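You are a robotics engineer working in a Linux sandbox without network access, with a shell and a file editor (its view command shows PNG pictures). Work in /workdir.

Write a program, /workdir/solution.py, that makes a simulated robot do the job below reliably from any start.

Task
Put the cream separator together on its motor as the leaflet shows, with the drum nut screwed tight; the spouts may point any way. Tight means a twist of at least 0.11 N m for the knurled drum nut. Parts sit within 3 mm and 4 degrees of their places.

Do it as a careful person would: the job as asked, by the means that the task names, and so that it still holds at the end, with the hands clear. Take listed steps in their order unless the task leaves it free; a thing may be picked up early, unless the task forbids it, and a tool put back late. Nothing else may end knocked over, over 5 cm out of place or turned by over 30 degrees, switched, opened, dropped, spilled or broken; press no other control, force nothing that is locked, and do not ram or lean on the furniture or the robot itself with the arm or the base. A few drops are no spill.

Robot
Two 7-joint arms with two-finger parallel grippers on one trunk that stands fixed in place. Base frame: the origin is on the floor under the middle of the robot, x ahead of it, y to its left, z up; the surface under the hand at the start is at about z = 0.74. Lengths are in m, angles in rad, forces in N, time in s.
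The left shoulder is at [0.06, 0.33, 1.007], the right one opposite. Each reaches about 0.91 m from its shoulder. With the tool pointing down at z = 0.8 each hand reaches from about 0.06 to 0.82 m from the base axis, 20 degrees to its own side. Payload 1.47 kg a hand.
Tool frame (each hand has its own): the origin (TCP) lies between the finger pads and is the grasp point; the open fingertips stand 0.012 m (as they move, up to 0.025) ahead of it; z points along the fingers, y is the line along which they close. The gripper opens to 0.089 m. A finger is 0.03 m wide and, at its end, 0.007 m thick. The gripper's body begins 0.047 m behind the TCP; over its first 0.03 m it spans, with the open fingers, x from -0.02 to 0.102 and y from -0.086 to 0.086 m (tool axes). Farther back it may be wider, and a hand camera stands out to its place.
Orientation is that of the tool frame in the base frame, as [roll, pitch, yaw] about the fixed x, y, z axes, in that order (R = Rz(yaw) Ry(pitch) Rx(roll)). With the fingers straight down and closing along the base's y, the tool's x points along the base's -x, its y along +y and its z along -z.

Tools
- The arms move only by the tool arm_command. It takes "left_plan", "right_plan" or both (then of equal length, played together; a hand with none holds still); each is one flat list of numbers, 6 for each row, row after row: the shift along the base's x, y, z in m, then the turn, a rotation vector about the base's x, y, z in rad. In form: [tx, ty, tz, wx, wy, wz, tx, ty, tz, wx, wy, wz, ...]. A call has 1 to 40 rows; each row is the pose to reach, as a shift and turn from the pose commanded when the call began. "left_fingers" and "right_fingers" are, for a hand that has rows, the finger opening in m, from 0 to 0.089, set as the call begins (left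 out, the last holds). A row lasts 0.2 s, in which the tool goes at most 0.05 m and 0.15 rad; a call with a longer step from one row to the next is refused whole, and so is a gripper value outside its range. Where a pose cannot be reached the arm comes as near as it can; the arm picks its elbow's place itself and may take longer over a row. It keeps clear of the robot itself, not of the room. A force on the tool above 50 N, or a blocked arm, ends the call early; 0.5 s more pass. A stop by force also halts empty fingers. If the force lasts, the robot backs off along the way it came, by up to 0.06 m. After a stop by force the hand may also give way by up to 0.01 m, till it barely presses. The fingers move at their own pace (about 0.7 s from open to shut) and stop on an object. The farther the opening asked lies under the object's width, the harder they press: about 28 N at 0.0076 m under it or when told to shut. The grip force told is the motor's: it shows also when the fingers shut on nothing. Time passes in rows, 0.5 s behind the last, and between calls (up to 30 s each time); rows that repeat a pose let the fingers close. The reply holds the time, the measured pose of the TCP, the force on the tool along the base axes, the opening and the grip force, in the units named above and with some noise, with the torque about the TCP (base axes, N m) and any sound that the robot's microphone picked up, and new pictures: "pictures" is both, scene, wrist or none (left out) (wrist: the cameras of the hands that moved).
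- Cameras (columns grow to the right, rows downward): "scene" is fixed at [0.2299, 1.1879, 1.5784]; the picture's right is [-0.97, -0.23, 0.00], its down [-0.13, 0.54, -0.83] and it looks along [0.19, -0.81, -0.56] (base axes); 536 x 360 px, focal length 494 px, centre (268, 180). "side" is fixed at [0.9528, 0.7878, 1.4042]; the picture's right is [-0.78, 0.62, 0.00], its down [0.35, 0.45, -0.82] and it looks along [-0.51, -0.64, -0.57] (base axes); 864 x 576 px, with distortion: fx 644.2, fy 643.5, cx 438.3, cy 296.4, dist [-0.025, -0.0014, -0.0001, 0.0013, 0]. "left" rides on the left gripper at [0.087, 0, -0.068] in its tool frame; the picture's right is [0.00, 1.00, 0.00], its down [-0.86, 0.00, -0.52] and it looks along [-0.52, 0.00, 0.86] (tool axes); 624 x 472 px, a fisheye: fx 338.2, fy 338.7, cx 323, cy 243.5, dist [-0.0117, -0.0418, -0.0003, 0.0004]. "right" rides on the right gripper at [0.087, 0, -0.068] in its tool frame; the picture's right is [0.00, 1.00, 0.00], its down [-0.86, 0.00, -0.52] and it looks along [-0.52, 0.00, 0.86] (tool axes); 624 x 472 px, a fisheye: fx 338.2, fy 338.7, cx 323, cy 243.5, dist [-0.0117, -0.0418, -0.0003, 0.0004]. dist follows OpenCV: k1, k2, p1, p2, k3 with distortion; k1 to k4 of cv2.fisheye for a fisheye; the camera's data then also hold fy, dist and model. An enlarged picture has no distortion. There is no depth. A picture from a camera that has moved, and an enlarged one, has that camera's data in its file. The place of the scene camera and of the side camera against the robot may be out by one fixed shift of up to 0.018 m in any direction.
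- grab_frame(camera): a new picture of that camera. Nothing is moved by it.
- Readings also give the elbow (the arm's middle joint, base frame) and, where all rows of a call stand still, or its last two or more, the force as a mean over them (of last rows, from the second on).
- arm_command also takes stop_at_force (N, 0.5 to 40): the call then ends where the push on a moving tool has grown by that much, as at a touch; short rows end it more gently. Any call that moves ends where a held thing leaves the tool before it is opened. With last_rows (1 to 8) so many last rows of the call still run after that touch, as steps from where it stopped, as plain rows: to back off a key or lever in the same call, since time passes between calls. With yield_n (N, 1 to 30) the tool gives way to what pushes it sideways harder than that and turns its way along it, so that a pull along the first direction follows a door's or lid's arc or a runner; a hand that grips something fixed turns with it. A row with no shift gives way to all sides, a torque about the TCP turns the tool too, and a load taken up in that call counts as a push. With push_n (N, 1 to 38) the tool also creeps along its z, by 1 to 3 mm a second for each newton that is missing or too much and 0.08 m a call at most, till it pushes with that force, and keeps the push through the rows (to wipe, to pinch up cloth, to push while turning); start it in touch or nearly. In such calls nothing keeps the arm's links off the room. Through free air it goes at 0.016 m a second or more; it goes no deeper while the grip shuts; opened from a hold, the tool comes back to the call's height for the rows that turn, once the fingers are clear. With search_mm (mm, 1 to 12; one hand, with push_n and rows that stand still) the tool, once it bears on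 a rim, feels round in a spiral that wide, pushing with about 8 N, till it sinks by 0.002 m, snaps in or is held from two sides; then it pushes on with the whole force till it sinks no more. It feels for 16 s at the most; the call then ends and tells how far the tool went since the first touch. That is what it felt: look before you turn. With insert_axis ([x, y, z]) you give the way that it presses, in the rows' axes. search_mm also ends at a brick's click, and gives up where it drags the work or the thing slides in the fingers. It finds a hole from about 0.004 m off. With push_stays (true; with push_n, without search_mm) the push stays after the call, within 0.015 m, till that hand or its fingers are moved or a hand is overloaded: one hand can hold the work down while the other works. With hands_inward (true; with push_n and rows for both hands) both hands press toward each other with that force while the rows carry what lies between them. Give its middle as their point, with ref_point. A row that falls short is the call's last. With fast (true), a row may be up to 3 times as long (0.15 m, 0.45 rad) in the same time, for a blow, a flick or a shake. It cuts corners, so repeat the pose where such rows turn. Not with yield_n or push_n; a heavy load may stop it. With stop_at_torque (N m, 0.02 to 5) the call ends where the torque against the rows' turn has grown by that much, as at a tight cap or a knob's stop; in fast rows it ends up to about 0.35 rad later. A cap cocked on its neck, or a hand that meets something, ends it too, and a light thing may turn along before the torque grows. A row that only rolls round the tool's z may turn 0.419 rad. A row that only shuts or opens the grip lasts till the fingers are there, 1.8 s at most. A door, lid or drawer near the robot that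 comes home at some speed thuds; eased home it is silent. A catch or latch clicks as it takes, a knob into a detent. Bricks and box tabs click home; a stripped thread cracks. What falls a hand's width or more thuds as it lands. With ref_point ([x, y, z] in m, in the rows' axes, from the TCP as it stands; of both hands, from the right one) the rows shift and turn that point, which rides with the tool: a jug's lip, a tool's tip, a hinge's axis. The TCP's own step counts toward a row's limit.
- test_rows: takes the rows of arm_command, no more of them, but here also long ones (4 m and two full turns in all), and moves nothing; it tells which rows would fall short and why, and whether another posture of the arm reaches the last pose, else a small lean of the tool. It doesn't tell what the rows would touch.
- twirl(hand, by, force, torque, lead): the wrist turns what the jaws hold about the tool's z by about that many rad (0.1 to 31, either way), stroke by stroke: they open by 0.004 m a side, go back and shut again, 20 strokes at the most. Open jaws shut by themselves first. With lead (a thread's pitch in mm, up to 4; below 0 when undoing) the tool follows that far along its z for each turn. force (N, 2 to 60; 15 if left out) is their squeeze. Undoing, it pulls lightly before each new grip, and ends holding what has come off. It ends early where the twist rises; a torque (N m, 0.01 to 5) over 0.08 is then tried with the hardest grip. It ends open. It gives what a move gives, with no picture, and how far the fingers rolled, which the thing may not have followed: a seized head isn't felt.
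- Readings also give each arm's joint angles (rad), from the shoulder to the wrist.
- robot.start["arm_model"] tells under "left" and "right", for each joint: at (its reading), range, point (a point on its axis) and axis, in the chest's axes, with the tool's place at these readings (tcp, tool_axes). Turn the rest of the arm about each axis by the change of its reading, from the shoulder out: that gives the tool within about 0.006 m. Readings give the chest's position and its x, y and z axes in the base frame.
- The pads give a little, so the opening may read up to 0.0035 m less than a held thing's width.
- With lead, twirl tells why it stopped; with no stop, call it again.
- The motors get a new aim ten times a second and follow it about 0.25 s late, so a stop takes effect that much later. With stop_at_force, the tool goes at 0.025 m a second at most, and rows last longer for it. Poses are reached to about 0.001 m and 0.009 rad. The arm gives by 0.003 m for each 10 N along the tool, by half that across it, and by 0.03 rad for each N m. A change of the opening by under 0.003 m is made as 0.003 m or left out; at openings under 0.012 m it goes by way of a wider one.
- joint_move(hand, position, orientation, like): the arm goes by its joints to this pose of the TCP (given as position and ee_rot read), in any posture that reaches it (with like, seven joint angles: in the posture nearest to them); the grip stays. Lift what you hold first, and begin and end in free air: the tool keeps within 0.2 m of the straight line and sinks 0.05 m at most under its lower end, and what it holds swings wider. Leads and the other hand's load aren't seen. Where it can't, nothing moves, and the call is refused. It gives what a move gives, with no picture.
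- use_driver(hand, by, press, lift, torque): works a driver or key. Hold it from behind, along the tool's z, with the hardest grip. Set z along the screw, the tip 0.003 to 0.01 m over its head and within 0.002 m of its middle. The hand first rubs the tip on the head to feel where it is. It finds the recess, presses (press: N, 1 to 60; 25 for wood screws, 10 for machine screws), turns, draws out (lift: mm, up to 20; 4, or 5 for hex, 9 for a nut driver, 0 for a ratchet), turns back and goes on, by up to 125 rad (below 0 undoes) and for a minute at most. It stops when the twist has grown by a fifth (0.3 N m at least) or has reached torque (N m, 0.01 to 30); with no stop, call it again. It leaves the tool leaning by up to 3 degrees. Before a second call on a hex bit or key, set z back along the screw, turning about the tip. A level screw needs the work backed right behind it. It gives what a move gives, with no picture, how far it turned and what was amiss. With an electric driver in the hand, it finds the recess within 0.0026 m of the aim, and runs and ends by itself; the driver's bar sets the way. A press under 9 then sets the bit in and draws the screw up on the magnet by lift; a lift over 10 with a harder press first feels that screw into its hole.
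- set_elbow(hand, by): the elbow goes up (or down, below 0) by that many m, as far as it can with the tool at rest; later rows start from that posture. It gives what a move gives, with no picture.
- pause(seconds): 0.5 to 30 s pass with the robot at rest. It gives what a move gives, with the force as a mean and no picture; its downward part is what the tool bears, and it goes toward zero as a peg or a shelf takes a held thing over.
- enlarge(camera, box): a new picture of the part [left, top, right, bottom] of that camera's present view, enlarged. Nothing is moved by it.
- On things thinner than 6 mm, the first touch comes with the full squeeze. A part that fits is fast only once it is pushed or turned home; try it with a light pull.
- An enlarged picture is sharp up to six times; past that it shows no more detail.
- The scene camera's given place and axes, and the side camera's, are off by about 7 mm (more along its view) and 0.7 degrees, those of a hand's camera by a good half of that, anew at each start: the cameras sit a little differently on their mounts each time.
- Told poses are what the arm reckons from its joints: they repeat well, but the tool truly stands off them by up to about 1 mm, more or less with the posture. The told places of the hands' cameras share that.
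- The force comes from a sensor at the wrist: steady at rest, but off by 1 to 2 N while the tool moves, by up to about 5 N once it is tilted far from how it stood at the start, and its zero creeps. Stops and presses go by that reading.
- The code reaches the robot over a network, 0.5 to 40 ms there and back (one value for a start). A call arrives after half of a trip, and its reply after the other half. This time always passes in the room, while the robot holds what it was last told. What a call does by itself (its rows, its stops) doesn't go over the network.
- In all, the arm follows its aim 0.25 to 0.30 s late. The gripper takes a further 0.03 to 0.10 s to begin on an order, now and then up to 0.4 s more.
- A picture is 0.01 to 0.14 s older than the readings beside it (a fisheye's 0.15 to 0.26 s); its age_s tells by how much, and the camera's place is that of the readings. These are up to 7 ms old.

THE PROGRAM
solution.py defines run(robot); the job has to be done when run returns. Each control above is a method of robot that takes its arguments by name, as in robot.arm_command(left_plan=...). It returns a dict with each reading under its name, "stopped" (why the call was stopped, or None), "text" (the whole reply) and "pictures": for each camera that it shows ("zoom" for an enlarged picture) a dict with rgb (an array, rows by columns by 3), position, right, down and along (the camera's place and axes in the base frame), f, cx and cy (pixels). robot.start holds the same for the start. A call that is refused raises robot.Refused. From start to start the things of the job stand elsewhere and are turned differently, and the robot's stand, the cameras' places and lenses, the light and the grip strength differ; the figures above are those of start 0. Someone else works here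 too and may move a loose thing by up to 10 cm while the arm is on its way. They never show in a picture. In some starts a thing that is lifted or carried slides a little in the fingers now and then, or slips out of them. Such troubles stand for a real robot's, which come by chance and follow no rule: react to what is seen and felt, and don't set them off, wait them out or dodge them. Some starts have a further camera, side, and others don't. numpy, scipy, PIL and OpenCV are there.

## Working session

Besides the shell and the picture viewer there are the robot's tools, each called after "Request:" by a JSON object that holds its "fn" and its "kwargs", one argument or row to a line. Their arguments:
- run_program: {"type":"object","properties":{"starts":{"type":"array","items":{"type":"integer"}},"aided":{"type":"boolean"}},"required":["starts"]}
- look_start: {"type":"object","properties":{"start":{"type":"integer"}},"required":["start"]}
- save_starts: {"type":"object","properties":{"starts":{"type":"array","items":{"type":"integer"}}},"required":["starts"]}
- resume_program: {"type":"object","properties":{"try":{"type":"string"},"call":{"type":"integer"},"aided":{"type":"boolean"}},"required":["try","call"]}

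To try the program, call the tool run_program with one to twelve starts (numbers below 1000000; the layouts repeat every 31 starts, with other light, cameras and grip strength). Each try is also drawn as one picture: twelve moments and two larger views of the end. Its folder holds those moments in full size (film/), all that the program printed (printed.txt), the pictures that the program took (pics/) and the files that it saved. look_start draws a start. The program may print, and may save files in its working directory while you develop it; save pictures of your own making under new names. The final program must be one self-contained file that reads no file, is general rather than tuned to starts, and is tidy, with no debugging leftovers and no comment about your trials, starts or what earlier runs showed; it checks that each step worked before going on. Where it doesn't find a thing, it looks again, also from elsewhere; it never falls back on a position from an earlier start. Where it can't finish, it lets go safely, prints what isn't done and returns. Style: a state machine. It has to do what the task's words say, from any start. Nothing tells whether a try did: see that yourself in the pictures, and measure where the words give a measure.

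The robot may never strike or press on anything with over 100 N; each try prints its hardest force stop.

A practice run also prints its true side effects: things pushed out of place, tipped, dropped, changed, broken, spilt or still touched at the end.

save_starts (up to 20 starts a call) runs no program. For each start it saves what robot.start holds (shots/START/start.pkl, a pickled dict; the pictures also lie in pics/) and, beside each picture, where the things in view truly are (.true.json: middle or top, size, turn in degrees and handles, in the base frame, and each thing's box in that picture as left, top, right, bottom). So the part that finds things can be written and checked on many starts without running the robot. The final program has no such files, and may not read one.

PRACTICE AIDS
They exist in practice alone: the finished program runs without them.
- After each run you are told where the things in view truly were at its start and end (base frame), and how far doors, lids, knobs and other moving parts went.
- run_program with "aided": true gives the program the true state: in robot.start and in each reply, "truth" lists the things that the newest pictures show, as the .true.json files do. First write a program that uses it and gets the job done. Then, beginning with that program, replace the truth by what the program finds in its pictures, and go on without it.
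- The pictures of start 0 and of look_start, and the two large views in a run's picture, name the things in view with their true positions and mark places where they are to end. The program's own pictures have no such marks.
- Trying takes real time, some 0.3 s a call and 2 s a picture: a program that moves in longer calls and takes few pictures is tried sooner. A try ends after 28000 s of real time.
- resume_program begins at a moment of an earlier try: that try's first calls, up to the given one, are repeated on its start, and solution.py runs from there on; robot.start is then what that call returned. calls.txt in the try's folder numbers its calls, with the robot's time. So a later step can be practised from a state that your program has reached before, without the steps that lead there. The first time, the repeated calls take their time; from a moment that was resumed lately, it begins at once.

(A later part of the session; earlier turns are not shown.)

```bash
        return tips + axes @ [along, side * self.aside, -fingertip(self.width)], axes

    def hover(self, body):
        """How far over that grip the hand stops to look."""
        return max(TABLE + 0.095, body.at(body.shape.height)[2] + 0.025) - body.at(self.tips)[2]


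STEPS = [
    Step(BASE, 64.2, 88, 69, 18.2, 42, 48, 0),
    Step(CONE, 74, 126, 80, 25.8, 44, 17.6, 3),
    Step(CONE, 84, 126, 90, 25.8, 44, 17.6, 3),
    Step(CONE, 94, 126, 100, 25.8, 44, 17.6, 3),
    Step(HOOD, 72, 92, 77, 31, 50, 49.4, 3),
    Step(NUT, 139, 140, 140.5, 31, 50, 3, 6),
    Step(SKIM, 86, 92, 89.5, 5.2, 13, 14, 12, aside=56.4),
    Step(CREAM, 112, 118, 115.5, 5.2, 13, 14, 12, aside=56.4),
    Step(CHAMBER, 138, 144, 141.5, 72.4, 89, 15, 5),
    Step(FLOAT, 148, 169, 171, 57, 75, 5.5, 2),
    Step(HOPPER, 166, 172, 169.5, 21.4, 40, 12.5, 7),
    Step(PLUG, 176.7, 191, 189, 22, 40, 49, 0),
]
NUT_HOME = 129 * MM
NUT_PITCH_MM = 2.0
NUT_TORQUE = 0.22


# ------------------------------------------------------------------ planning

@dataclass
class Plan:
    """Which arm takes a part, how it leans, and where its camera is at both ends."""
    arm: Arm
    lean: float
    side: int
    pick: float
    place: float


class Planner:
    """Chooses poses and routes that the arms reach and that touch nothing."""
    LEANS = (0, 0.15, -0.15, 0.3, -0.3, 0.42, -0.42, 0.52, 0.62)

    def __init__(self, arms, bench):
        self.arms, self.bench = arms, bench

    def other(self, arm):
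        return self.arms[1 - self.arms.index(arm)]

    def strain(self, arm, position, axes, opening, without=()):
        """How awkward a pose is; infinite where it will not do."""
        joints = arm.chain.solve(position, axes)
        if joints is None:
            return np.inf
        room = self.bench.clearance(arm.chain.balls(joints, opening), without)
        if room < 3 * MM:
            return np.inf
        return 3 * max(0, 1 - room / 0.03) ** 2 + 2 * max(0, 1.1 - joints[3]) + 0.03 * joints[6] ** 2

    def options(self, arm, step, body, lean, side, lift, without):
        """The strain of holding the body, and of the pose above it, for each side of the camera."""
        out = []
        for phi in arm.chain.bearing(body.foot) + span(2.4, 0.3):
            position, axes = step.grip(body, phi, lean, side)
            strain = self.strain(arm, position, axes, step.gap, without)
            if side and body.pipe is not None and side * axes[:, 1] @ heading(body.pipe) > 0.7:
                continue
            if strain < np.inf:
                out.append((strain + self.strain(arm, position + lift * UP, axes, step.gap, without), phi))
        return [option for option in out if option[0] < np.inf]

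    def pipe_strain(self, body, turned):
        """How much a spout's pipe, once on the motor, would be in the way."""
        if body.pipe is None:
            return 0
        pipe = body.pipe + turned
        end = self.bench.motor.foot + body.shape.pipe * heading(pipe)
        near = min([apart(end, b.foot) - b.shape.radius for b in self.bench.loose
                    if b is not body and b.shape is not BLOCK], default=1)
        crossed = any(b.pipe is not None and abs(wrapped(b.pipe - pipe)) < 0.5 for b in self.bench.stack)
        return 3 * max(0, 1 - near / 0.11) + 2 * crossed

    def plan(self, step, body, failed):
        """The easiest way to take the body to its seat that is unlike those that failed."""
        bench, best, least = self.bench, None, np.inf
        seated = Body(step.shape, bench.motor.foot + UP * step.guided)
        lift = bench.top + 0.02 - seated.foot[2]
        for lean in self.LEANS:
            effort = 2 * abs(lean) + 4 * lean ** 2
            for arm, side in ((a, s) for a in self.arms for s in ((1, -1) if step.aside else (0,))):
                far = 0.5 * apart(arm.chain.shoulder, body.foot)
                if effort + far >= least or far > 0.45:
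                    continue
                picks = self.options(arm, step, body, lean, side, step.hover(body), [body])
                places = self.options(arm, step, seated, lean, side, lift, bench.stack + [body]) if picks else []
                for (first, pick), (second, place) in itertools.product(picks, places):
                    again = sum(p.arm is arm and p.side == side and abs(wrapped(p.pick - pick)) < 0.5 for p in failed)
                    cost = effort + far + first + second + again + self.pipe_strain(body, place - pick)
                    if cost < least:
                        best, least = Plan(arm, lean, side, pick, place), cost
        return best

    def upright(self, step, body):
        """The arm and the camera's side for a hand that comes straight down on the stack."""
        options = [(strain + apart(arm.chain.shoulder, body.foot), phi, arm) for arm in self.arms
                   for strain, phi in self.options(arm, step, body, 0, 0, 0.05, self.bench.stack)]
        if not options:
            raise Trouble("neither hand can come straight down on the motor")
        return min(options, key=lambda option: option[0])[:0:-1]

    def brakes(self, arm):
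        """Poses in which the arm's shut fingers bear on the hood's shoulder from the
        side, under the sweep of the other hand; each with the way out from there."""
        options = []
        for bearing in arm.chain.bearing(arm.motor) + span(1.2, 0.2):
            for roll in (np.pi / 2, -np.pi / 2):
                axes = attitude(bearing, np.pi / 2 - 0.35) @ turn(roll * UP)
                out = unit(UP - heading(bearing))
                touch = arm.motor - 0.028 * heading(bearing) + 0.109 * UP
                position = touch + 6.5 * MM * attitude(bearing, np.pi / 2 - 0.35)[:, 0] - fingertip(0) * axes[:, 2]
                strain = sum(self.strain(arm, position + back * out, axes, 0, self.bench.stack) for back in (0, 0.06))
                if strain < np.inf:
                    options.append((strain + 0.3 * abs(bearing - arm.chain.bearing(arm.motor)), position, axes, out))
        return [option[1:] for option in sorted(options, key=lambda option: option[0])]

    def within_reach(self, arm, position, axes):
        """The nearest place toward the arm's shoulder that it reaches, with its joint angles."""
        inward = -heading(arm.chain.bearing(position))
        for back in np.arange(10) * 0.02:
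            joints = arm.chain.solve(position + back * inward, axes)
            if joints is not None and joints[3] > 0.9:
                return position + back * inward, axes, joints
        return None

    def route(self, arm, position, axes, load=None):
        """The lowest chain of poses that leads to this one with room to spare."""
        goal = position, axes, arm.chain.solve(position, axes)
        if goal[2] is None:
            raise Trouble(f"the {arm.side} arm does not reach")
        best, least = None, np.inf
        for level in 0.85 + 0.035 * np.arange(10):
            stops = [self.within_reach(arm, np.r_[p[:2], level], a)
                     for p, a in ((arm.position, arm.axes), (position, axes)) if level > p[2] + 0.01]
            stops = [stop for stop in stops if stop is not None] + [goal]
            lack, room = self.lack_of_room(arm, [arm.joints] + [stop[2] for stop in stops], load)
            if lack <= 0:
                return stops
            if room > 2 * MM and lack < least:
                best, least = stops, lack
        if best is None:
            raise Trouble(f"the {arm.side} arm finds no clear way")
        return best

    def lack_of_room(self, arm, postures, load):
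        """How far a path by the joints falls short of its margin, and its least clearance."""
        other = self.other(arm)
        beside = other.chain.balls(other.joints, other.opening)
        path = np.vstack([np.linspace(a, b, int(np.abs(b - a).max() / 0.07) + 4)
                          for a, b in zip(postures, postures[1:])])
        rooms, places = [], []
        for joints in path:
            balls = arm.chain.balls(joints, arm.opening, load)
            gaps = np.linalg.norm(balls[:, None, :3] - beside[:, :3], axis=2) - beside[:, 3]
            rooms.append(min(self.bench.clearance(balls), (gaps.min(1) - balls[:, 3:].sum(1)).min()))
            places.append(balls[0, :3])
        rooms, places = np.array(rooms), np.array(places)
        margin = np.minimum(*(rooms[end] + 0.1 * np.linalg.norm(places - places[end], axis=1) for end in (0, -1)))
        lack = np.minimum(margin, 0.025) - 4 * MM - rooms
        return lack.max(), rooms[lack > 0].min(initial=np.inf)
EOF
python3 - <<'EOF'
s=open('dev/p1_vision.py').read()
s=s.replace('''def sweep(views, body, corner, count, known):
    """Scores of the body when set down at each point of a grid on the table."""
    offsets = (grid(np.arange(TILE), np.arange(TILE)) - (TILE - 1) / 2) * CELL
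    sums, weights = np.zeros((2, count[0] * TILE, count[1] * TILE))
''','''def sweep(views, body, corner, where, known):
    """Scores of the body when set down at the marked points of a grid on the table."""
    offsets = (grid(np.arange(TILE), np.arange(TILE)) - (TILE - 1) / 2) * CELL
    sums, weights = np.zeros((2,) + where.shape)
    tiles = np.argwhere(where.reshape(len(where) // TILE, TILE, -1, TILE).any((1, 3)))
''').replace("for i, j in np.ndindex(*count):","for i, j in tiles:").replace("return sums / np.maximum(weights, 0.1)","return where * sums / np.maximum(weights, 0.1)")
s=s.replace("from dataclasses import dataclass\n","import itertools\nfrom dataclasses import dataclass\n")
s=s.replace("PIPE_HEIGHT = 17 * MM\n","PIPE_HEIGHT = 17 * MM           # of a pipe's middle over its spout's foot\n")
s=s.replace('''BASE = Shape("drum base"''','''BRACKETS = np.array([(86, 28), (104, 9)]) * MM      # reach and height of the motor's feet
BASE = Shape("drum base"''')
open('dev/p1_vision.py','w').write(s)
EOF
cat > dev/p4_job.py <<'EOF'


# ------------------------------------------------------------------ the job

class Job:
    """The state machine.  Each state is a method that returns the next one:

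    find_motor > calibrate > survey, then for each part approach > grip > carry
    > seat > (tighten | press) > check, and at last finish.  Trouble in any of
    them leads to recover, and from there back to survey or on to finish."""
    TRIES = 7
    # Places over the table (ahead of the motor, beside it, the hand's lean), round by round.
    LOOKOUTS = [((-0.13, 0.27, 0.2), (-0.03, 0.27, 0.65)),
                ((-0.10, 0.36, 0.35), (0.0, 0.14, 0.5))]
    # Poses about the motor (ahead, beside, height, side of the camera, lean).
    SIGHTS = [(0, 0, 0.14, 1.8, 0), (0, 0.04, 0.15, 0, 0), (0, 0, 0.14, -1.8, 0),
              (-0.02, -0.05, 0.26, -0.9, 0.25), (-0.02, 0, 0.25, 0.9, 0.25)]

    def __init__(self, robot):
        self.link = Link(robot)
        self.arms = [Arm(self.link, side) for side in ("left", "right")]
        self.steps = list(STEPS)
        self.bench = self.planner = None
        self.plan = self.part = self.held = None
        self.troubles, self.failed = 0, []
        self.offset = np.zeros(3)

    @property
    def step(self):
        return self.steps[0]

    @property
    def arm(self):
        return self.plan.arm

    def run(self):
        state = self.find_motor
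        while state:
            try:
                state = state()
            except Trouble as trouble:
                print(f"{state.__name__}: {trouble}")
                self.troubles += 1
                state = self.recover if self.troubles <= 2 * self.TRIES else None
        if self.steps:
            print("Not done:", ", ".join(step.shape.name for step in self.steps))

    # ---- moves that the states share

    def travel(self, arm, position, axes):
        for stop in self.planner.route(arm, position, axes, self.load(arm)):
            stopped = arm.jump(*stop)
            if stopped:
                raise Trouble(stopped)

    def load(self, arm):
        """The held part as discs in the tool frame."""
        if self.held is None or arm is not self.arm:
            return None
        body = self.held_body()
        discs = [[*body.foot, 0, body.shape.radius], *([*p, 0.011, 0] for p in pipe_points(body))]
        discs = np.array(discs)
        discs[:, :3] = (discs[:, :3] - arm.position) @ arm.axes
        return discs

    def park(self, arm):
        place = arm.chain.shoulder + [0.3, 0, 0.05]
        if np.linalg.norm(arm.position - place) > 0.01:
            self.travel(arm, place, attitude(0))

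    def hold(self, body):
        """Notes how the body sits in the hand."""
        arm = self.arm
        pipe = None if body.pipe is None else heading(body.pipe) @ arm.axes
        self.held = (body.foot - arm.position) @ arm.axes, body.axis @ arm.axes, pipe

    def held_body(self):
        foot, axis, pipe = self.held
        axes = self.arm.axes
        if pipe is not None:
            pipe = np.arctan2(*(axes @ pipe)[1::-1])
        return Body(self.step.shape, self.arm.position + axes @ foot, axes @ axis, pipe=pipe)

    def holding(self):
        return self.held is not None and abs(self.arm.opening - self.step.width) < 3.5 * MM

    def measure_held(self):
        """Looks how the part sits in the fingers now."""
        arm, body = self.arm, self.held_body()
        if not self.holding():
            raise Trouble(f"the {body.shape.name} has left the fingers")
        view = arm.zoom(body.rings(), 6 * MM)
        x, y, z = arm.axes.T
        zero, pivot = np.zeros(3), arm.position + z * (fingertip(arm.opening) - 4 * MM)
        fits = [fit(view, body, np.array([[*x * slide, *zero], [*z * slide, *zero], [*zero, *y * swing],
                                          [*y * MM, *zero], [*zero, *x * 0.03]]), pivot)
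                for slide, swing in ((2 * MM, 0.05), (9 * MM, 0.25))]
        body = max(fits, key=lambda found: found.score)
        if body.score < SURE:
            raise Trouble(f"the {body.shape.name} is not seen in the fingers")
        self.hold(body)

    def upright_pose(self, foot, phi=None):
        """The tool's pose at which the held part stands upright with its foot there."""
        axes = righting(self.held_body().axis) @ self.arm.axes
        if phi is not None:
            axes = turn((phi - camera_side(axes)) * UP) @ axes
        return foot - axes @ self.held[0], axes

    def let_go(self, lift):
        arm, step = self.arm, self.step
        arm.fingers(step.width + (7.3 * MM if step.aside else 13 * MM))
        self.held = None
        arm.slide(arm.position + lift * UP)

    def on_axis(self, arm, height):
        """The point of the stack's axis at this height, as the arm reckons it."""
        return arm.motor + self.offset + height * UP

    def inspect(self, arm, height):
        """The step's part as it is seen on the stack."""
        body = Body(self.step.shape, self.on_axis(arm, height))
        view = arm.zoom(body.rings(), 6 * MM)
        fits = [locate(view, body.moved(higher * UP), reach, self.hiders(), rise=higher + 2 * MM, lean=lean)
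                for reach, higher, lean in ((2.5 * MM, 0, 0.03), (5 * MM, 5 * MM, 0.15))]
        return max(fits, key=lambda found: found.score)

    def hiders(self):
        """The parts of the stack into which the step's part sinks."""
        return [body for body in self.bench.stack if body.shape.height + body.foot[2] > TABLE + self.step.seat + 8 * MM]

    # ---- states

    def find_motor(self):
        views = [arm.view(arm.lens) for arm in self.arms]
        motor = find(views, MOTOR)
        for arm, side in zip(self.arms, (1, -1)):
            if motor is None:
                position, axes = arm.chain.shoulder + [0.36, -0.08 * side, 0.08], attitude(0, 0.4)
                arm.jump(position, axes, arm.chain.solve(position, axes))
                motor = find([arm.look()], MOTOR)
        if motor is None:
            print("The motor was not found.")
            return None
        self.bench = Bench(motor)
        self.planner = Planner(self.arms, self.bench)
        return self.calibrate

    def calibrate(self):
        bench = self.bench
        for arm in self.arms:
            self.park(arm)
        for arm in self.arms:
            views = []
            for ahead, beside, height, phi, lean in self.SIGHTS if arm.motor is None else []:
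                bearing = arm.chain.bearing(bench.motor.foot)
                place = bench.motor.foot + turn(bearing * UP) @ [ahead, beside, height]
                self.travel(arm, *self.planner.within_reach(arm, place, attitude(bearing + phi, lean))[:2])
                views.append(arm.zoom(Body(MOTOR, bench.motor.foot).rings()[24 * 6:], 14 * MM))
            if views:
                self.park(arm)
                result = calibrate(views, bench.motor)
                if result is None:
                    raise Trouble(f"the {arm.side} camera does not make out the motor")
                arm.mount, arm.motor = result
        bench.place_motor(sum(arm.motor for arm in self.arms) / 2)
        return self.survey

    def survey(self):
        bench, views = self.bench, []
        shapes = [step.shape for step in self.steps]
        for lookouts in self.LOOKOUTS:
            for arm, side in zip(self.arms, (1, -1)):
                for ahead, beside, lean in lookouts:
                    place = bench.motor.foot + [ahead, side * beside, 0.33]
                    place[0] = max(place[0], arm.chain.shoulder[0] + 0.32)
                    self.travel(arm, *self.planner.within_reach(arm, place, attitude(0, lean))[:2])
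                    views.append(arm.look())
            bench.survey(views, shapes + [BLOCK])
            if len([body for body in bench.loose if body.shape is not BLOCK]) == len(shapes):
                break
        return self.approach

    def approach(self):
        """Takes a hand over the next part and makes sure of its place."""
        bench, step = self.bench, self.step
        bodies = [body for body in bench.loose if body.shape is step.shape]
        if not bodies:
            raise Trouble(f"the {step.shape.name} was not found")
        body = min(bodies, key=lambda body: apart(body.foot, bench.motor.foot))
        plan = self.planner.plan(step, body, self.failed)
        if plan is None:
            raise Trouble(f"there is no way to take the {step.shape.name}")
        self.plan, arm = plan, plan.arm
        self.park(self.planner.other(arm))
        position, axes = step.grip(body, plan.pick, plan.lean, plan.side)
        arm.fingers(step.gap)
        self.travel(arm, position + step.hover(body) * UP, axes)
        if not bench.as_known(arm.look(), body.foot):
            raise Trouble("something is no longer where it was seen")
        found = locate(arm.zoom(body.rings(), 10 * MM), body, 9 * MM, bench.others(body), lean=0.02)
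        if found.score < SURE:
            bench.mistakes.append(body)
            raise Trouble(f"the {step.shape.name} is not under the hand")
        bench.loose.remove(body)
        self.part = found if found.tilt > 0.025 else Body(found.shape, found.at(step.tips) - step.tips * UP,
                                                          pipe=found.pipe)
        return self.grip

    def grip(self):
        arm, step, plan, body = self.arm, self.step, self.plan, self.part
        self.failed.append(plan)
        position, axes = step.grip(body, plan.pick, plan.lean, plan.side)
        arm.slide(position + (step.hover(body) - 0.015) * UP, axes)
        if arm.slide(position, axes, step=0.005, stop_at_force=4) and arm.position[2] > position[2] + 1.5 * MM:
            raise Trouble(f"the fingers met something on the way down to the {step.shape.name}")
        arm.fingers(0)
        self.hold(body)
        if not self.holding():
            self.held = None
            raise Trouble(f"the fingers missed the {step.shape.name}")
        stopped = arm.slide(position + step.hover(body) * UP, step=0.02)
        if stopped:
            raise Trouble(stopped)
        return self.carry

    def carry(self):
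        above = self.on_axis(self.arm, self.bench.top + 0.018 - TABLE)
        self.travel(self.arm, *self.upright_pose(above, self.plan.place))
        return self.seat

    def seat(self):
        """Lowers the part onto the stack by touch, and lets go once it is guided."""
        arm, step = self.arm, self.step
        clear = self.bench.top + 0.010 - TABLE
        for _ in range(3):
            self.measure_held()
            arm.slide(*self.upright_pose(self.on_axis(arm, clear)))
            position, axes = self.upright_pose(self.on_axis(arm, step.meets + 4 * MM))
            if not arm.slide(position, axes, step=0.004, stop_at_force=4):
                arm.slide(position - (step.meets + 6 * MM - step.seat) * UP, axes, step=MM, stop_at_force=4)
            if self.holding() and self.held_body().foot[2] > TABLE + step.guided:
                arm.rows(np.zeros((4, 6)), push_n=6, search_mm=3, insert_axis=[0, 0, -1])
            if not self.holding() or self.held_body().foot[2] < TABLE + step.guided:
                self.part = self.held_body()
                self.let_go(min(clear - step.guided, 0.03) + 0.015)
                return {NUT: self.tighten, PLUG: self.press}.get(step.shape, self.check)
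            arm.slide(arm.position + (TABLE + clear - self.held_body().foot[2]) * UP)
        raise Trouble(f"the {step.shape.name} does not go onto its seat")

    def tighten(self):
        """One hand brakes the drum while the other screws the nut down."""
        step = self.step
        arm, phi = self.planner.upright(step, self.part)
        brake = self.planner.other(arm)
        self.plan = Plan(arm, 0, 0, phi, phi)
        self.park(arm)
        brakes = self.planner.brakes(brake)
        if not brakes:
            raise Trouble("there is no room to hold the drum")
        touch, axes, out = brakes[0]
        brake.fingers(0)
        self.travel(brake, touch + 0.06 * out, axes)
        brake.slide(touch + 0.012 * out)
        idle = brake.force()
        brake.slide(touch - 0.008 * out, step=MM, stop_at_force=3)
        for _ in range(8):
            if (brake.force() - idle) @ out < 11:
                brake.rows([*-1.5 * MM * out, 0, 0, 0])
        arm.fingers(step.gap)
        position, axes = step.grip(Body(NUT, self.on_axis(arm, step.seat)), phi, 0)
        self.travel(arm, position + 0.05 * UP, axes)
        arm.slide(position, axes, step=0.005, stop_at_force=4)
        tight = False
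        for _ in range(6):
            tight = "torque" in (arm.twirl(12, NUT_TORQUE, NUT_PITCH_MM) or "")
            if tight:
                break
            arm.slide(np.r_[position[:2], arm.position[2]], righting(-arm.axes[:, 2]) @ arm.axes)
        arm.slide(np.r_[position[:2], position[2] + 0.045])
        brake.slide(touch + 0.06 * out)
        if not tight:
            raise Trouble("the nut did not come tight")
        return self.check

    def press(self):
        """Pushes the plug home from above with shut fingers."""
        step = self.step
        arm, phi = self.planner.upright(step, self.part)
        head = self.on_axis(arm, step.seat + PLUG.height + fingertip(0))
        self.plan = Plan(arm, 0, 0, phi, phi)
        self.bench.loose.append(self.part)
        self.park(self.planner.other(arm))
        self.travel(arm, head + 0.04 * UP, attitude(phi))
        self.bench.loose.remove(self.part)
        arm.fingers(0)
        arm.slide(head, attitude(phi), step=0.0015, stop_at_force=3)
        for force in (20, 30, 38, 38):
            if arm.position[2] > head[2] + 0.5 * MM:
                arm.rows(np.zeros((10, 6)), push_n=force)
        arm.slide(head + 0.03 * UP)
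        arm.fingers(step.gap)
        return self.check

    def check(self):
        """Looks whether the part sits where it belongs, and goes on to the next."""
        arm, step = self.arm, self.step
        home = NUT_HOME if step.shape is NUT else step.seat
        body = self.inspect(arm, home)
        error = body.foot - arm.motor - home * UP
        if body.score < SURE:
            raise Trouble(f"the {step.shape.name} is not seen on the motor")
        if abs(error[2]) > 2 * MM or np.hypot(*error[:2]) > 2.6 * MM or body.tilt > 0.05:
            raise Trouble(f"the {step.shape.name} does not sit right")
        self.bench.stack.append(Body(step.shape, self.bench.motor.foot + home * UP, pipe=self.part.pipe))
        if step.shape in (SKIM, CREAM, CHAMBER, HOPPER):
            self.offset = 0.7 * np.r_[error[:2], 0]
        self.steps.pop(0)
        self.troubles, self.failed = 0, []
        return self.approach if self.steps else self.finish

    def recover(self):
        """Frees the hand: a part that is still held goes back on the table."""
        if self.holding():
            self.put_back()
        elif self.plan:
            self.held = None
            self.arm.fingers(self.step.gap)
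            if self.arm.position[2] < TABLE + 0.12:
                self.arm.slide(np.r_[self.arm.position[:2], TABLE + 0.125])
        if self.troubles > self.TRIES:
            return self.finish
        return self.survey if all(arm.motor is not None for arm in self.arms) else self.calibrate

    def put_back(self):
        arm, spot = self.arm, self.part.foot
        self.travel(arm, *self.upright_pose(spot + self.step.hover(self.part) * UP, self.plan.pick))
        arm.slide(*self.upright_pose(spot + 0.012 * UP), step=0.005, stop_at_force=4)
        arm.slide(*self.upright_pose(spot - 2 * MM * UP), step=MM, stop_at_force=3)
        self.let_go(self.step.hover(self.part))

    def finish(self):
        for arm in self.arms:
            self.park(arm)
        return None


def run(robot):
    Job(robot).run()
EOF
python3 - <<'EOF'
s=open('dev/p2_arm.py').read()
s=s.replace('''def wrapped(angle):''','''def camera_side(axes):
    return np.arctan2(axes[0, 1], -axes[1, 1])


def wrapped(angle):''')
s=s.replace("roll = wrapped(bearing - np.arctan2(axes[0, 1], -axes[1, 1]))","roll = wrapped(bearing - camera_side(axes))")
s=s.replace('''    def settle(self):''','''    def twirl(self, by, torque, lead):
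        """Turns what the jaws hold, stroke by stroke.  Returns why it stopped, or None."""
        self.settled = False
        return self.link.call("twirl", hand=self.side, by=by, force=15, torque=torque, lead=lead)["stopped"]

    def force(self):
        self.settle()
        return self.reading("force")

    def settle(self):''')
s=s.replace('''    def zoom(self, points):
        """An enlarged picture that shows these points."""
        self.settle()
        whole = self.view(self.told_lens(self.position, self.axes))
        pixels = np.clip(whole.project(points), 0, whole.size)
        middle, half = (pixels.min(0) + pixels.max(0)) / 2, max(np.ptp(pixels, axis=0).max() / 2 + 6, 45)
        half = min(half, whole.size.min() / 2)
''','''    def zoom(self, points, margin):
        """An enlarged picture that shows these points and a margin round them."""
        self.settle()
        whole = self.view(self.told_lens(self.position, self.axes))
        pixels = np.clip(whole.project(points), 0, whole.size)
        middle = (pixels.min(0) + pixels.max(0)) / 2
        half = np.ptp(pixels, axis=0).max() / 2 + margin / whole.pixel(points.mean(0))
        half = np.clip(half, 55, whole.size.min() / 2)
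''')
open('dev/p2_arm.py','w').write(s)
s=open('dev/p3_bench.py').read()
s=s.replace('''class Bench:''','''def find(views, shape):
    """A large thing that stands anywhere in front of the robot, or None."""
    corner, where = np.array([0.25, -0.42]), np.ones((9 * TILE, 14 * TILE), bool)
    scores = sweep(views, Body(shape, TABLE * UP), corner, where, [])
    body = Body(shape, [*corner + CELL * np.array(np.unravel_index(scores.argmax(), scores.shape)), TABLE])
    return body if scores.max() > SURE else None


class Bench:''')
s=s.replace('''    def others(self, body):''','''    def place_motor(self, foot):
        self.motor = self.stack[0] = Body(MOTOR, foot)

    def others(self, body):''')
open('dev/p3_bench.py','w').write(s)
EOF
cat > dev/dbg.py <<'EOF'


# ---- development only
import pickle, time as _time
np.set_printoptions(precision=2, suppress=True, linewidth=200)
_NAMES={'drum base':BASE,'drum cone':CONE,'drum hood':HOOD,'skim milk spout':SKIM,'cream spout':CREAM,'float chamber':CHAMBER,'float':FLOAT,'milk hopper':HOPPER,'hopper plug':PLUG,'knurled drum nut':NUT,'round block':BLOCK}
_G={'log':[],'n':0}
def _truth(job,shape,near):
    o=[]
    for t in job.link.readings.get('truth',[]):
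        if _NAMES.get(t['name']) is shape:
            c=np.array(t['centre'])
            if shape.pipe and t['tilt']<10: c=c-heading(np.radians(t['yaw']))*(shape.pipe-0.058)/2
            o.append((np.linalg.norm(c-near),'true %s foot %.0f tilt %s yaw %s'%((c[:2]*1e3).round(1),t['foot_top_z'][0]*1e3,t['tilt'],t['yaw'])))
    return min(o)[1] if o else ''
def _b(b): return '%s %s tilt %.1f sc %.2f%s'%(b.shape.name,(b.foot*1e3).round(1),np.degrees(b.tilt),b.score,'' if b.pipe is None else ' pipe %.0f'%np.degrees(wrapped(b.pipe)))
def _wrap(cls,name,after):
    f=getattr(cls,name)
    def g(self,*a,**k):
        r=f(self,*a,**k); after(self,r,*a,**k); return r
    g.__name__=name; setattr(cls,name,g)
def _call(self,r,control,**k):
    _G['n']+=1
    s=r['stopped']
    if s and 'as much as was asked' not in s: print('   [%d %s stopped: %s]'%(_G['n'],control,s[:150]))
    extra=[l for l in r['text'].split('\n') if not l.startswith(('left','right','chest','time','stopped'))] if control in('arm_command','joint_move','twirl','pause') else []
    if extra: print('   [%d %s %s]'%(_G['n'],control,extra))
_wrap(Link,'call',_call)
def _view(self,r,pic):
    if 'along' in pic and pic['rgb'] is not self.lens['rgb']:
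        _G['log'].append(dict(n=_G['n'],hand=self.side,pic={k:(v if k!='rgb' else cv2.imencode('.png',v)[1]) for k,v in pic.items()},p=self.position,R=self.axes,opening=self.opening,mount=self.mount,truth=self.link.readings.get('truth'),state=_G.get('state')))
_wrap(Arm,'view',_view)
def _state(name):
    f=getattr(Job,name)
    def g(self):
        _G['state']=(name,self.step.shape.name if self.steps else '')
        if name not in('grip','carry','check'): print('== %s %s call %d t %.0f cpu %.0f'%(*_G['state'],_G['n'],self.link.readings['time'],_time.process_time()))
        return f(self)
    g.__name__=name; setattr(Job,name,g)
for _n in ('find_motor','calibrate','survey','approach','grip','carry','seat','tighten','press','check','recover','finish'): _state(_n)
_wrap(Job,'calibrate',lambda s,r:[print('  ',a.side,a.mount*1e3,a.motor*1e3) for a in s.arms])
_wrap(Job,'survey',lambda s,r:([print('  ',_b(b),_truth(s,b.shape,b.foot)) for b in s.bench.loose],print('   sides',np.array(s.bench.sides)-s.bench.motor.foot[1],'back',(s.bench.back-s.bench.motor.foot[0])[::40])))
_wrap(Planner,'plan',lambda s,p,*a:p and print('   plan',p.arm.side,'lean',p.lean,'side',p.side,'phi %.1f %.1f'%(p.pick,p.place)))
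_wrap(Job,'approach',lambda s,r:print('   found',_b(s.part),_truth(s,s.part.shape,s.part.foot)))
def _mh(self):
    b=self.held_body(); _mh0(self); c=self.held_body(); print('   held',_b(c),'slid(tool)',(c.foot-b.foot)@self.arm.axes*1e3,'open %.1f'%(self.arm.opening*1e3),_truth(self,c.shape,c.foot))
_mh0=Job.measure_held; Job.measure_held=_mh
def _lg(self,lift): print('   let go at',_b(self.held_body()),'seat %.0f'%((TABLE+self.step.seat)*1e3)); _lg0(self,lift)
_lg0=Job.let_go; Job.let_go=_lg
_wrap(Job,'inspect',lambda s,b,arm,h:print('   seen',_b(b),'err',(b.foot-arm.motor-h*UP)*1e3,_truth(s,b.shape,b.foot)))
def run(robot):
    job=Job(robot)
    try: job.run()
    finally:
        print('END t %.0f cpu %.0f'%(job.link.readings['time'],_time.process_time())); pickle.dump(_G['log'],open('log.pkl','wb'))
EOF
cat > build.sh <<'EOF'
#!/bin/sh
cd /workdir; cat dev/p1_vision.py dev/p2_arm.py dev/p3_bench.py dev/p4_job.py > dev/sol.py
if [ "$1" = final ]; then cp dev/sol.py solution.py; else cat dev/sol.py dev/dbg.py > solution.py; fi
python3 -c "import solution"
EOF
chmod +x build.sh; ./build.sh
cat > dev/t_plan.py <<'EOF'
import sys,time; sys.path.insert(0,'/workdir')
from sol import *; from tl import *
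NAMES={'drum base':BASE,'drum cone':CONE,'drum hood':HOOD,'skim milk spout':SKIM,'cream spout':CREAM,'float chamber':CHAMBER,'float':FLOAT,'milk hopper':HOPPER,'hopper plug':PLUG,'knurled drum nut':NUT,'round block':BLOCK}
def tbodies(T):
    o=[]
    for t in T:
        if t['name'] not in NAMES: continue
        c=np.array(t['centre'][:2]); b=Body(NAMES[t['name']],[0,0,t['foot_top_z'][0]])
        if 'spout' in t['name']:
            a=np.radians(t['yaw']); c=c-np.array([np.cos(a),np.sin(a)])*(t['size'][0]-0.117)/2; b.pipe=a
        b.foot[:2]=c; o.append(b)
    return o
class R:
    def __init__(s,n): s.start=start(n)
def setq(arm,q):
    p,A,_,_=arm.chain.forward(q); r=arm.link.readings; r[arm.side+'_position']=p; r[arm.side+'_ee_rot']=Rotation.from_matrix(A).as_euler('xyz'); r[arm.side+'_joint angles']=q
LEGS=[0]
def jump(s,p,A,q): LEGS[0]+=1; setq(s,q)
Arm.jump=jump
def setup(n):
    j=Job(R(n)); m=find([a.view(a.lens) for a in j.arms],MOTOR); f=np.r_[np.round((m.foot[:2]-[0.035,0.025])/0.05)*0.05+[0.035,0.025],TABLE]
    j.bench=B=Bench(Body(MOTOR,f)); j.planner=Planner(j.arms,B); B.loose=tbodies(truth(n)); B.sides=(f[1]-0.61,f[1]+0.63); B.back[:]=f[0]+0.42; B.back[np.abs(B.ys-f[1])<0.33]=f[0]+0.245
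    for a in j.arms: a.motor=f
    return j
if __name__=='__main__':
  for n in map(int,sys.argv[1:]):
    j=setup(n); B=j.bench; f=B.motor.foot; t0=time.time(); o=[]
    for a in j.arms: j.park(a)
    for st in STEPS:
      try:
        j.steps=[st]; b=min([x for x in B.loose if x.shape is st.shape],key=lambda x:apart(x.foot,f)); p=j.plan=j.planner.plan(st,b,[]); LEGS[0]=0
        if p is None: raise Trouble('no plan')
        a=p.arm; j.park(j.planner.other(a)); pos,ax=st.grip(b,p.pick,p.lean,p.side); a.link.readings[a.side+'_opening']=st.gap; LEGS[0]=0
        j.travel(a,pos+st.hover(b)*UP,ax); room=B.clearance(a.chain.balls(a.chain.solve(pos,ax),st.gap),[b]); B.loose.remove(b); j.hold(b.moved(st.hover(b)*UP)); j.carry(); hb=j.held_body(); j.held=None
        o.append('%s:%s%g/%d%s'%(st.shape.name.split()[-1][:4],a.side[0],p.lean,LEGS[0],'(%.0f)'%(room*1e3) if room<0.02 else ''))
        if st.shape in (NUT,PLUG):
            a,phi=j.planner.upright(st,Body(st.shape,f+st.guided*UP)); o.append('U'+a.side[0])
            if st.shape is NUT:
                j.park(a); br=j.planner.other(a); bs=j.planner.brakes(br); br.link.readings[br.side+'_opening']=0; t,ax,out=bs[0]; j.travel(br,t+0.06*out,ax); setq(br,br.chain.solve(t,ax))
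                pos,ax=st.grip(Body(NUT,f+st.seat*UP),phi,0); j.travel(a,pos+0.05*UP,ax); o.append('B%d %s'%(len(bs),br.joints[3:6].round(1))); setq(br,br.chain.solve(t+0.06*out,br.axes))
        B.stack.append(Body(st.shape,f+(NUT_HOME if st.shape is NUT else st.seat)*UP,pipe=hb.pipe))
      except (Trouble,IndexError) as e:
        o.append('**%s %r**'%(st.shape.name,e)); j.held=None
        if b in B.loose: B.loose.remove(b)
    print(n,f[:2].round(3),' '.join(o),'%.0fs'%(time.time()-t0),flush=True)
EOF
python3 dev/t_plan.py $(seq 0 15) > /tmp/a.txt 2>&1 & python3 dev/t_plan.py $(seq 16 30) > /tmp/b.txt 2>&1; wait; cat /tmp/a.txt /tmp/b.txt
```

```text
0 [0.585 0.025] base:r0.3/4 cone:r0/6 cone:l0/3 cone:l0/3 hood:l0/4 nut:l0/3 Ul B26 [ 2.4  0.  -1.1] spou:l0/4 spou:r0/4 cham:r0/3 floa:r0.3/6 hopp:r0/6 plug:r0.15/5 Ul 2s
1 [ 0.585 -0.025] base:l0/3 cone:l0/4 cone:l0/3 cone:l0/2 hood:l0/5 nut:l0/2 Ur B26 [ 2.4  0.  -1.1] spou:l0/6 spou:r0/3 cham:r0/5 floa:r0/6 hopp:r0.3/6(18) plug:l0.15/4 Ur 2s
2 [ 0.585 -0.025] base:l0.3/4 cone:l0/4 cone:l0/3 cone:l0/3 hood:l0/5 nut:l0/3 Ur B26 [ 2.4 -0.  -1.1] spou:l0/6 spou:r0/3 cham:r0/4 floa:l0/3 hopp:r0/4 plug:r0.3/5 Ur 2s
3 [0.585 0.125] base:l0/4 cone:l0/6(20) cone:l0/4 cone:l0/3 hood:l0/4 nut:l0/3(14) Ul B26 [ 2.2 -0.  -1. ] spou:l0/4 spou:l0/4 cham:r0.15/3 floa:l0.15/3(11) hopp:r0.15/4 plug:l0/3 Ul 3s
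4 [0.535 0.075] base:l0/4 cone:l0/6 cone:l-0.15/3 cone:l0/3 hood:l0.15/3 nut:l-0.3/2 Ul B26 [ 2.4 -0.  -1.1] spou:l0/4 spou:r0/3 cham:r0/3 floa:l0/4 hopp:r0/4 plug:r-0.3/6 Ul 3s
5 [ 0.585 -0.025] base:l0/3 cone:l0/5 cone:l0.15/4 cone:l0/3 hood:l0.42/3 nut:l0/2 Ur B26 [ 2.4 -0.  -1.1] spou:l0/4 spou:r0/4 cham:r0/3 floa:r0.15/5 hopp:r0/6 plug:r0.3/5 Ur 3s
6 [0.585 0.025] base:l0/3 cone:l0/6 cone:l0/4 cone:l0/3 hood:l0/5 nut:r0/3 Ul B26 [ 2.4  0.  -1.1] spou:l0/4 spou:r0/3 cham:r0/4 floa:l0/4 hopp:r0/4 plug:r-0.3/6 Ul 3s
7 [0.585 0.125] base:l0/3 cone:l0/6 cone:l0/4 cone:l0/4 hood:l0.15/3 nut:l0/3 Ul B26 [ 2.2 -0.  -1. ] spou:l0/4 spou:r0/3 cham:r0.15/3 floa:l0/4(14) hopp:r0.15/4 plug:r-0.42/3 Ul 3s
8 [0.585 0.125] base:l0/3 cone:l0/6 cone:l0/3 cone:l0/4 hood:l0/5 nut:l0/3 Ul B26 [ 2.2 -0.  -1. ] spou:l0/4 spou:l0/5 cham:r0.15/3 floa:l0/3 hopp:r0.15/4 plug:l0.3/3(11) Ul 4s
9 [0.485 0.025] base:l0/3 cone:l0/6 cone:r0/2 cone:l0/3 hood:l0/4 nut:l0/3 Ul B24 [ 2.6 -0.4 -1.3] spou:l0/4 spou:r0/3 cham:r-0.15/3 floa:l0/4 hopp:r0/4 **hopper plug Trouble('no plan')** 2s
10 [0.585 0.025] base:l0.15/4 cone:l0/6 cone:l0/3 cone:l0/3 hood:l0/3 nut:l0/2 Ul B26 [ 2.4 -0.  -1.1] spou:l0/4 spou:r0/4 cham:r0/3 floa:r0/5 hopp:r0/5 plug:l0/5(20) Ul 2s
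11 [ 0.585 -0.075] base:l0/3 cone:r0.3/3 cone:l0/4 cone:l0/3 hood:r0/4 nut:l0/3 Ur B26 [ 2.3  0.  -1.1] spou:l0/4 spou:r0/4 cham:r0/3 floa:r0/6 hopp:r0/6 plug:r0/6 Ur 3s
12 [0.535 0.025] base:l0/3 cone:l0/6 cone:l0/3 cone:l0/4 hood:r0/4 nut:l0/3 Ul B26 [ 2.5  0.  -1.2] spou:l0/4 spou:r0/3 cham:r0/3 floa:l0/4 hopp:r0/4 plug:l-0.15/4 Ul 2s
13 [0.535 0.075] base:l0/3 cone:l0/6 cone:l0/4 cone:l0/3 hood:l0/3 nut:r0/3 Ul B26 [ 2.4 -0.  -1.1] spou:l0/4 spou:r0/3 cham:r0/3 floa:l0/3 hopp:r0/4 plug:l-0.15/4 Ul 3s
14 [0.635 0.075] base:l0/4 cone:l0.42/5 cone:l0.15/4 cone:l0/3 hood:l0.52/3 nut:l0/3 Ul B26 [ 2.2  0.  -1. ] spou:l0.15/4 spou:l0/5 cham:l0.15/4 floa:l0.15/6 hopp:r0.15/4 plug:r-0.42/6(20) Ul 5s
15 [0.585 0.025] base:l0/3 cone:r0/4 cone:l0/4 cone:l0/4 hood:r0.15/4 nut:l0/3 Ul B26 [ 2.4 -0.  -1.1] spou:l0.15/4 spou:r0/4 cham:r0/3 floa:r0/6 hopp:r0/5 plug:l0/3 Ul 3s
16 [0.635 0.075] base:l0/3 cone:l0/5 cone:l0/3 cone:l0/4 hood:l0.3/5 nut:l0/3 Ul B26 [ 2.2 -0.  -1. ] spou:l0/4 spou:r0/3 cham:r0.15/3 floa:l0.15/5 hopp:r0.3/4 plug:l-0.15/4 Ul 3s
17 [ 0.585 -0.075] base:l0/3 cone:l0/6 cone:l0/3 cone:l0/3 hood:r0/5 nut:l0/2 Ur B26 [ 2.3  0.  -1.1] spou:l0/4 spou:r0/4 cham:r0/4 floa:l0.15/4(11) hopp:r0/4 plug:r-0.3/6 Ur 3s
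18 [0.485 0.125] base:l0/4 cone:l0/6 cone:l0/3 cone:l-0.3/3 hood:l0/5 nut:l0.3/3 Ul B26 [ 2.4 -0.  -1.2] spou:l0/4 spou:r0/3 cham:l0/2 floa:l0/4 hopp:r0/4 plug:l-0.3/4 Ul 2s
19 [0.535 0.025] base:l0/3 cone:r0/4 cone:l0/3 cone:l0/3 hood:l0/5 nut:l0/2 Ul B26 [ 2.5  0.  -1.2] spou:l0/4 spou:r0/3 cham:r0/3 floa:r0/6 hopp:r0/6 plug:r-0.42/5 Ul 2s
20 [ 0.535 -0.025] base:l0/3 cone:l0/4 cone:l0/4 cone:l0/3 hood:r0/3 nut:r0.15/3(18) Ur B26 [ 2.5 -0.  -1.2] spou:l0/6 spou:r0/4 cham:r0/4 floa:r0/5(13) hopp:r0/6 plug:l0/4 Ur 2s
21 [0.535 0.075] base:l0/3 cone:l0/5 **drum cone Trouble('the right arm finds no clear way')** cone:l0/3 hood:l0/3 nut:l0/3 Ul B26 [ 2.4  0.  -1.1] spou:l0/4 spou:r0/3 cham:r0/3 floa:l0/3(12) hopp:r0/4 plug:l-0.3/4 Ul 3s
22 [0.485 0.025] base:r0/3 cone:r0/5(17) cone:l0/4 cone:r0/3 hood:l0/3 nut:l0/3 Ul B24 [ 2.6 -0.4 -1.3] spou:l0/3 spou:r0/3 cham:r-0.15/3 **float Trouble('no plan')** hopp:r0/6 plug:r-0.15/5 Ul 3s
23 [ 0.535 -0.075] base:r0/3 cone:l0.15/4 cone:l0/3 cone:l-0.15/2 hood:l0/5 nut:l0/3 Ur B26 [ 2.4 -0.  -1.1] spou:l0/6 spou:r0/3 cham:r0/4 floa:r-0.15/6(12) hopp:r0/6 plug:r-0.3/6 Ur 3s
24 [0.435 0.075] base:l0/4 cone:l0/5 **drum cone Trouble('the right arm finds no clear way')** cone:l0/4 hood:l0/3 nut:l0/3 Ul B24 [ 2.6 -0.4 -1.3] spou:l0/4 spou:r0/3 cham:r-0.15/3 floa:r0/6 hopp:r0/6 plug:l0/3 Ul 3s
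25 [0.535 0.125] base:l0/4 **drum cone Trouble('the right arm finds no clear way')** cone:l0/3 cone:l0/4 hood:l0/5 nut:l0/3 Ul B26 [ 2.3 -0.  -1.1] spou:l0/3 spou:l0/4 cham:r0/3 floa:r0/6 hopp:r0/5 plug:l0/3 Ul 2s
26 [0.585 0.075] base:l0/3 cone:l0/4 cone:l0/4 cone:l0/4 hood:l0/5 nut:l0/3 Ul B26 [ 2.3  0.  -1.1] spou:l0.15/4 spou:r0/3 cham:r0/3 floa:l0/4 hopp:r0/4 plug:l0/4 Ul 2s
27 [0.535 0.125] base:l0/4 cone:l0/4 cone:l0/3 cone:l0/3 hood:l0/3 nut:l0/3 Ul B26 [ 2.3  0.  -1.1] spou:l0/4 spou:r0/3 cham:r0/3 floa:r0/6 hopp:r0/5 plug:l0/4 Ul 2s
28 [ 0.585 -0.075] base:l0/3 cone:l0.3/6 cone:r0/4 cone:l0/3 hood:r0/4 nut:l0/3 Ur B26 [ 2.3 -0.  -1.1] spou:l0/6 spou:r0/3 cham:r0/4 floa:r0/5 hopp:r0/6 plug:r0/6 Ur 3s
29 [0.535 0.025] base:l0/3 cone:l0/6 cone:l0/3 cone:l0/3 hood:l0/5 nut:l0/3 Ul B26 [ 2.5  0.  -1.2] spou:l0/4 spou:r0/3 cham:r0/3 floa:r0.3/5 hopp:r0/6 plug:l0.15/3 Ul 3s
30 [0.535 0.075] base:l0.15/3 cone:r0/4 cone:l0/4 cone:l0/3 hood:l0/4 nut:l0/3 Ul B26 [ 2.4  0.  -1.1] spou:l0/4 spou:r0/4 cham:r0/3 floa:r0.3/5 hopp:r0/6 plug:l0/4 Ul 3s
```

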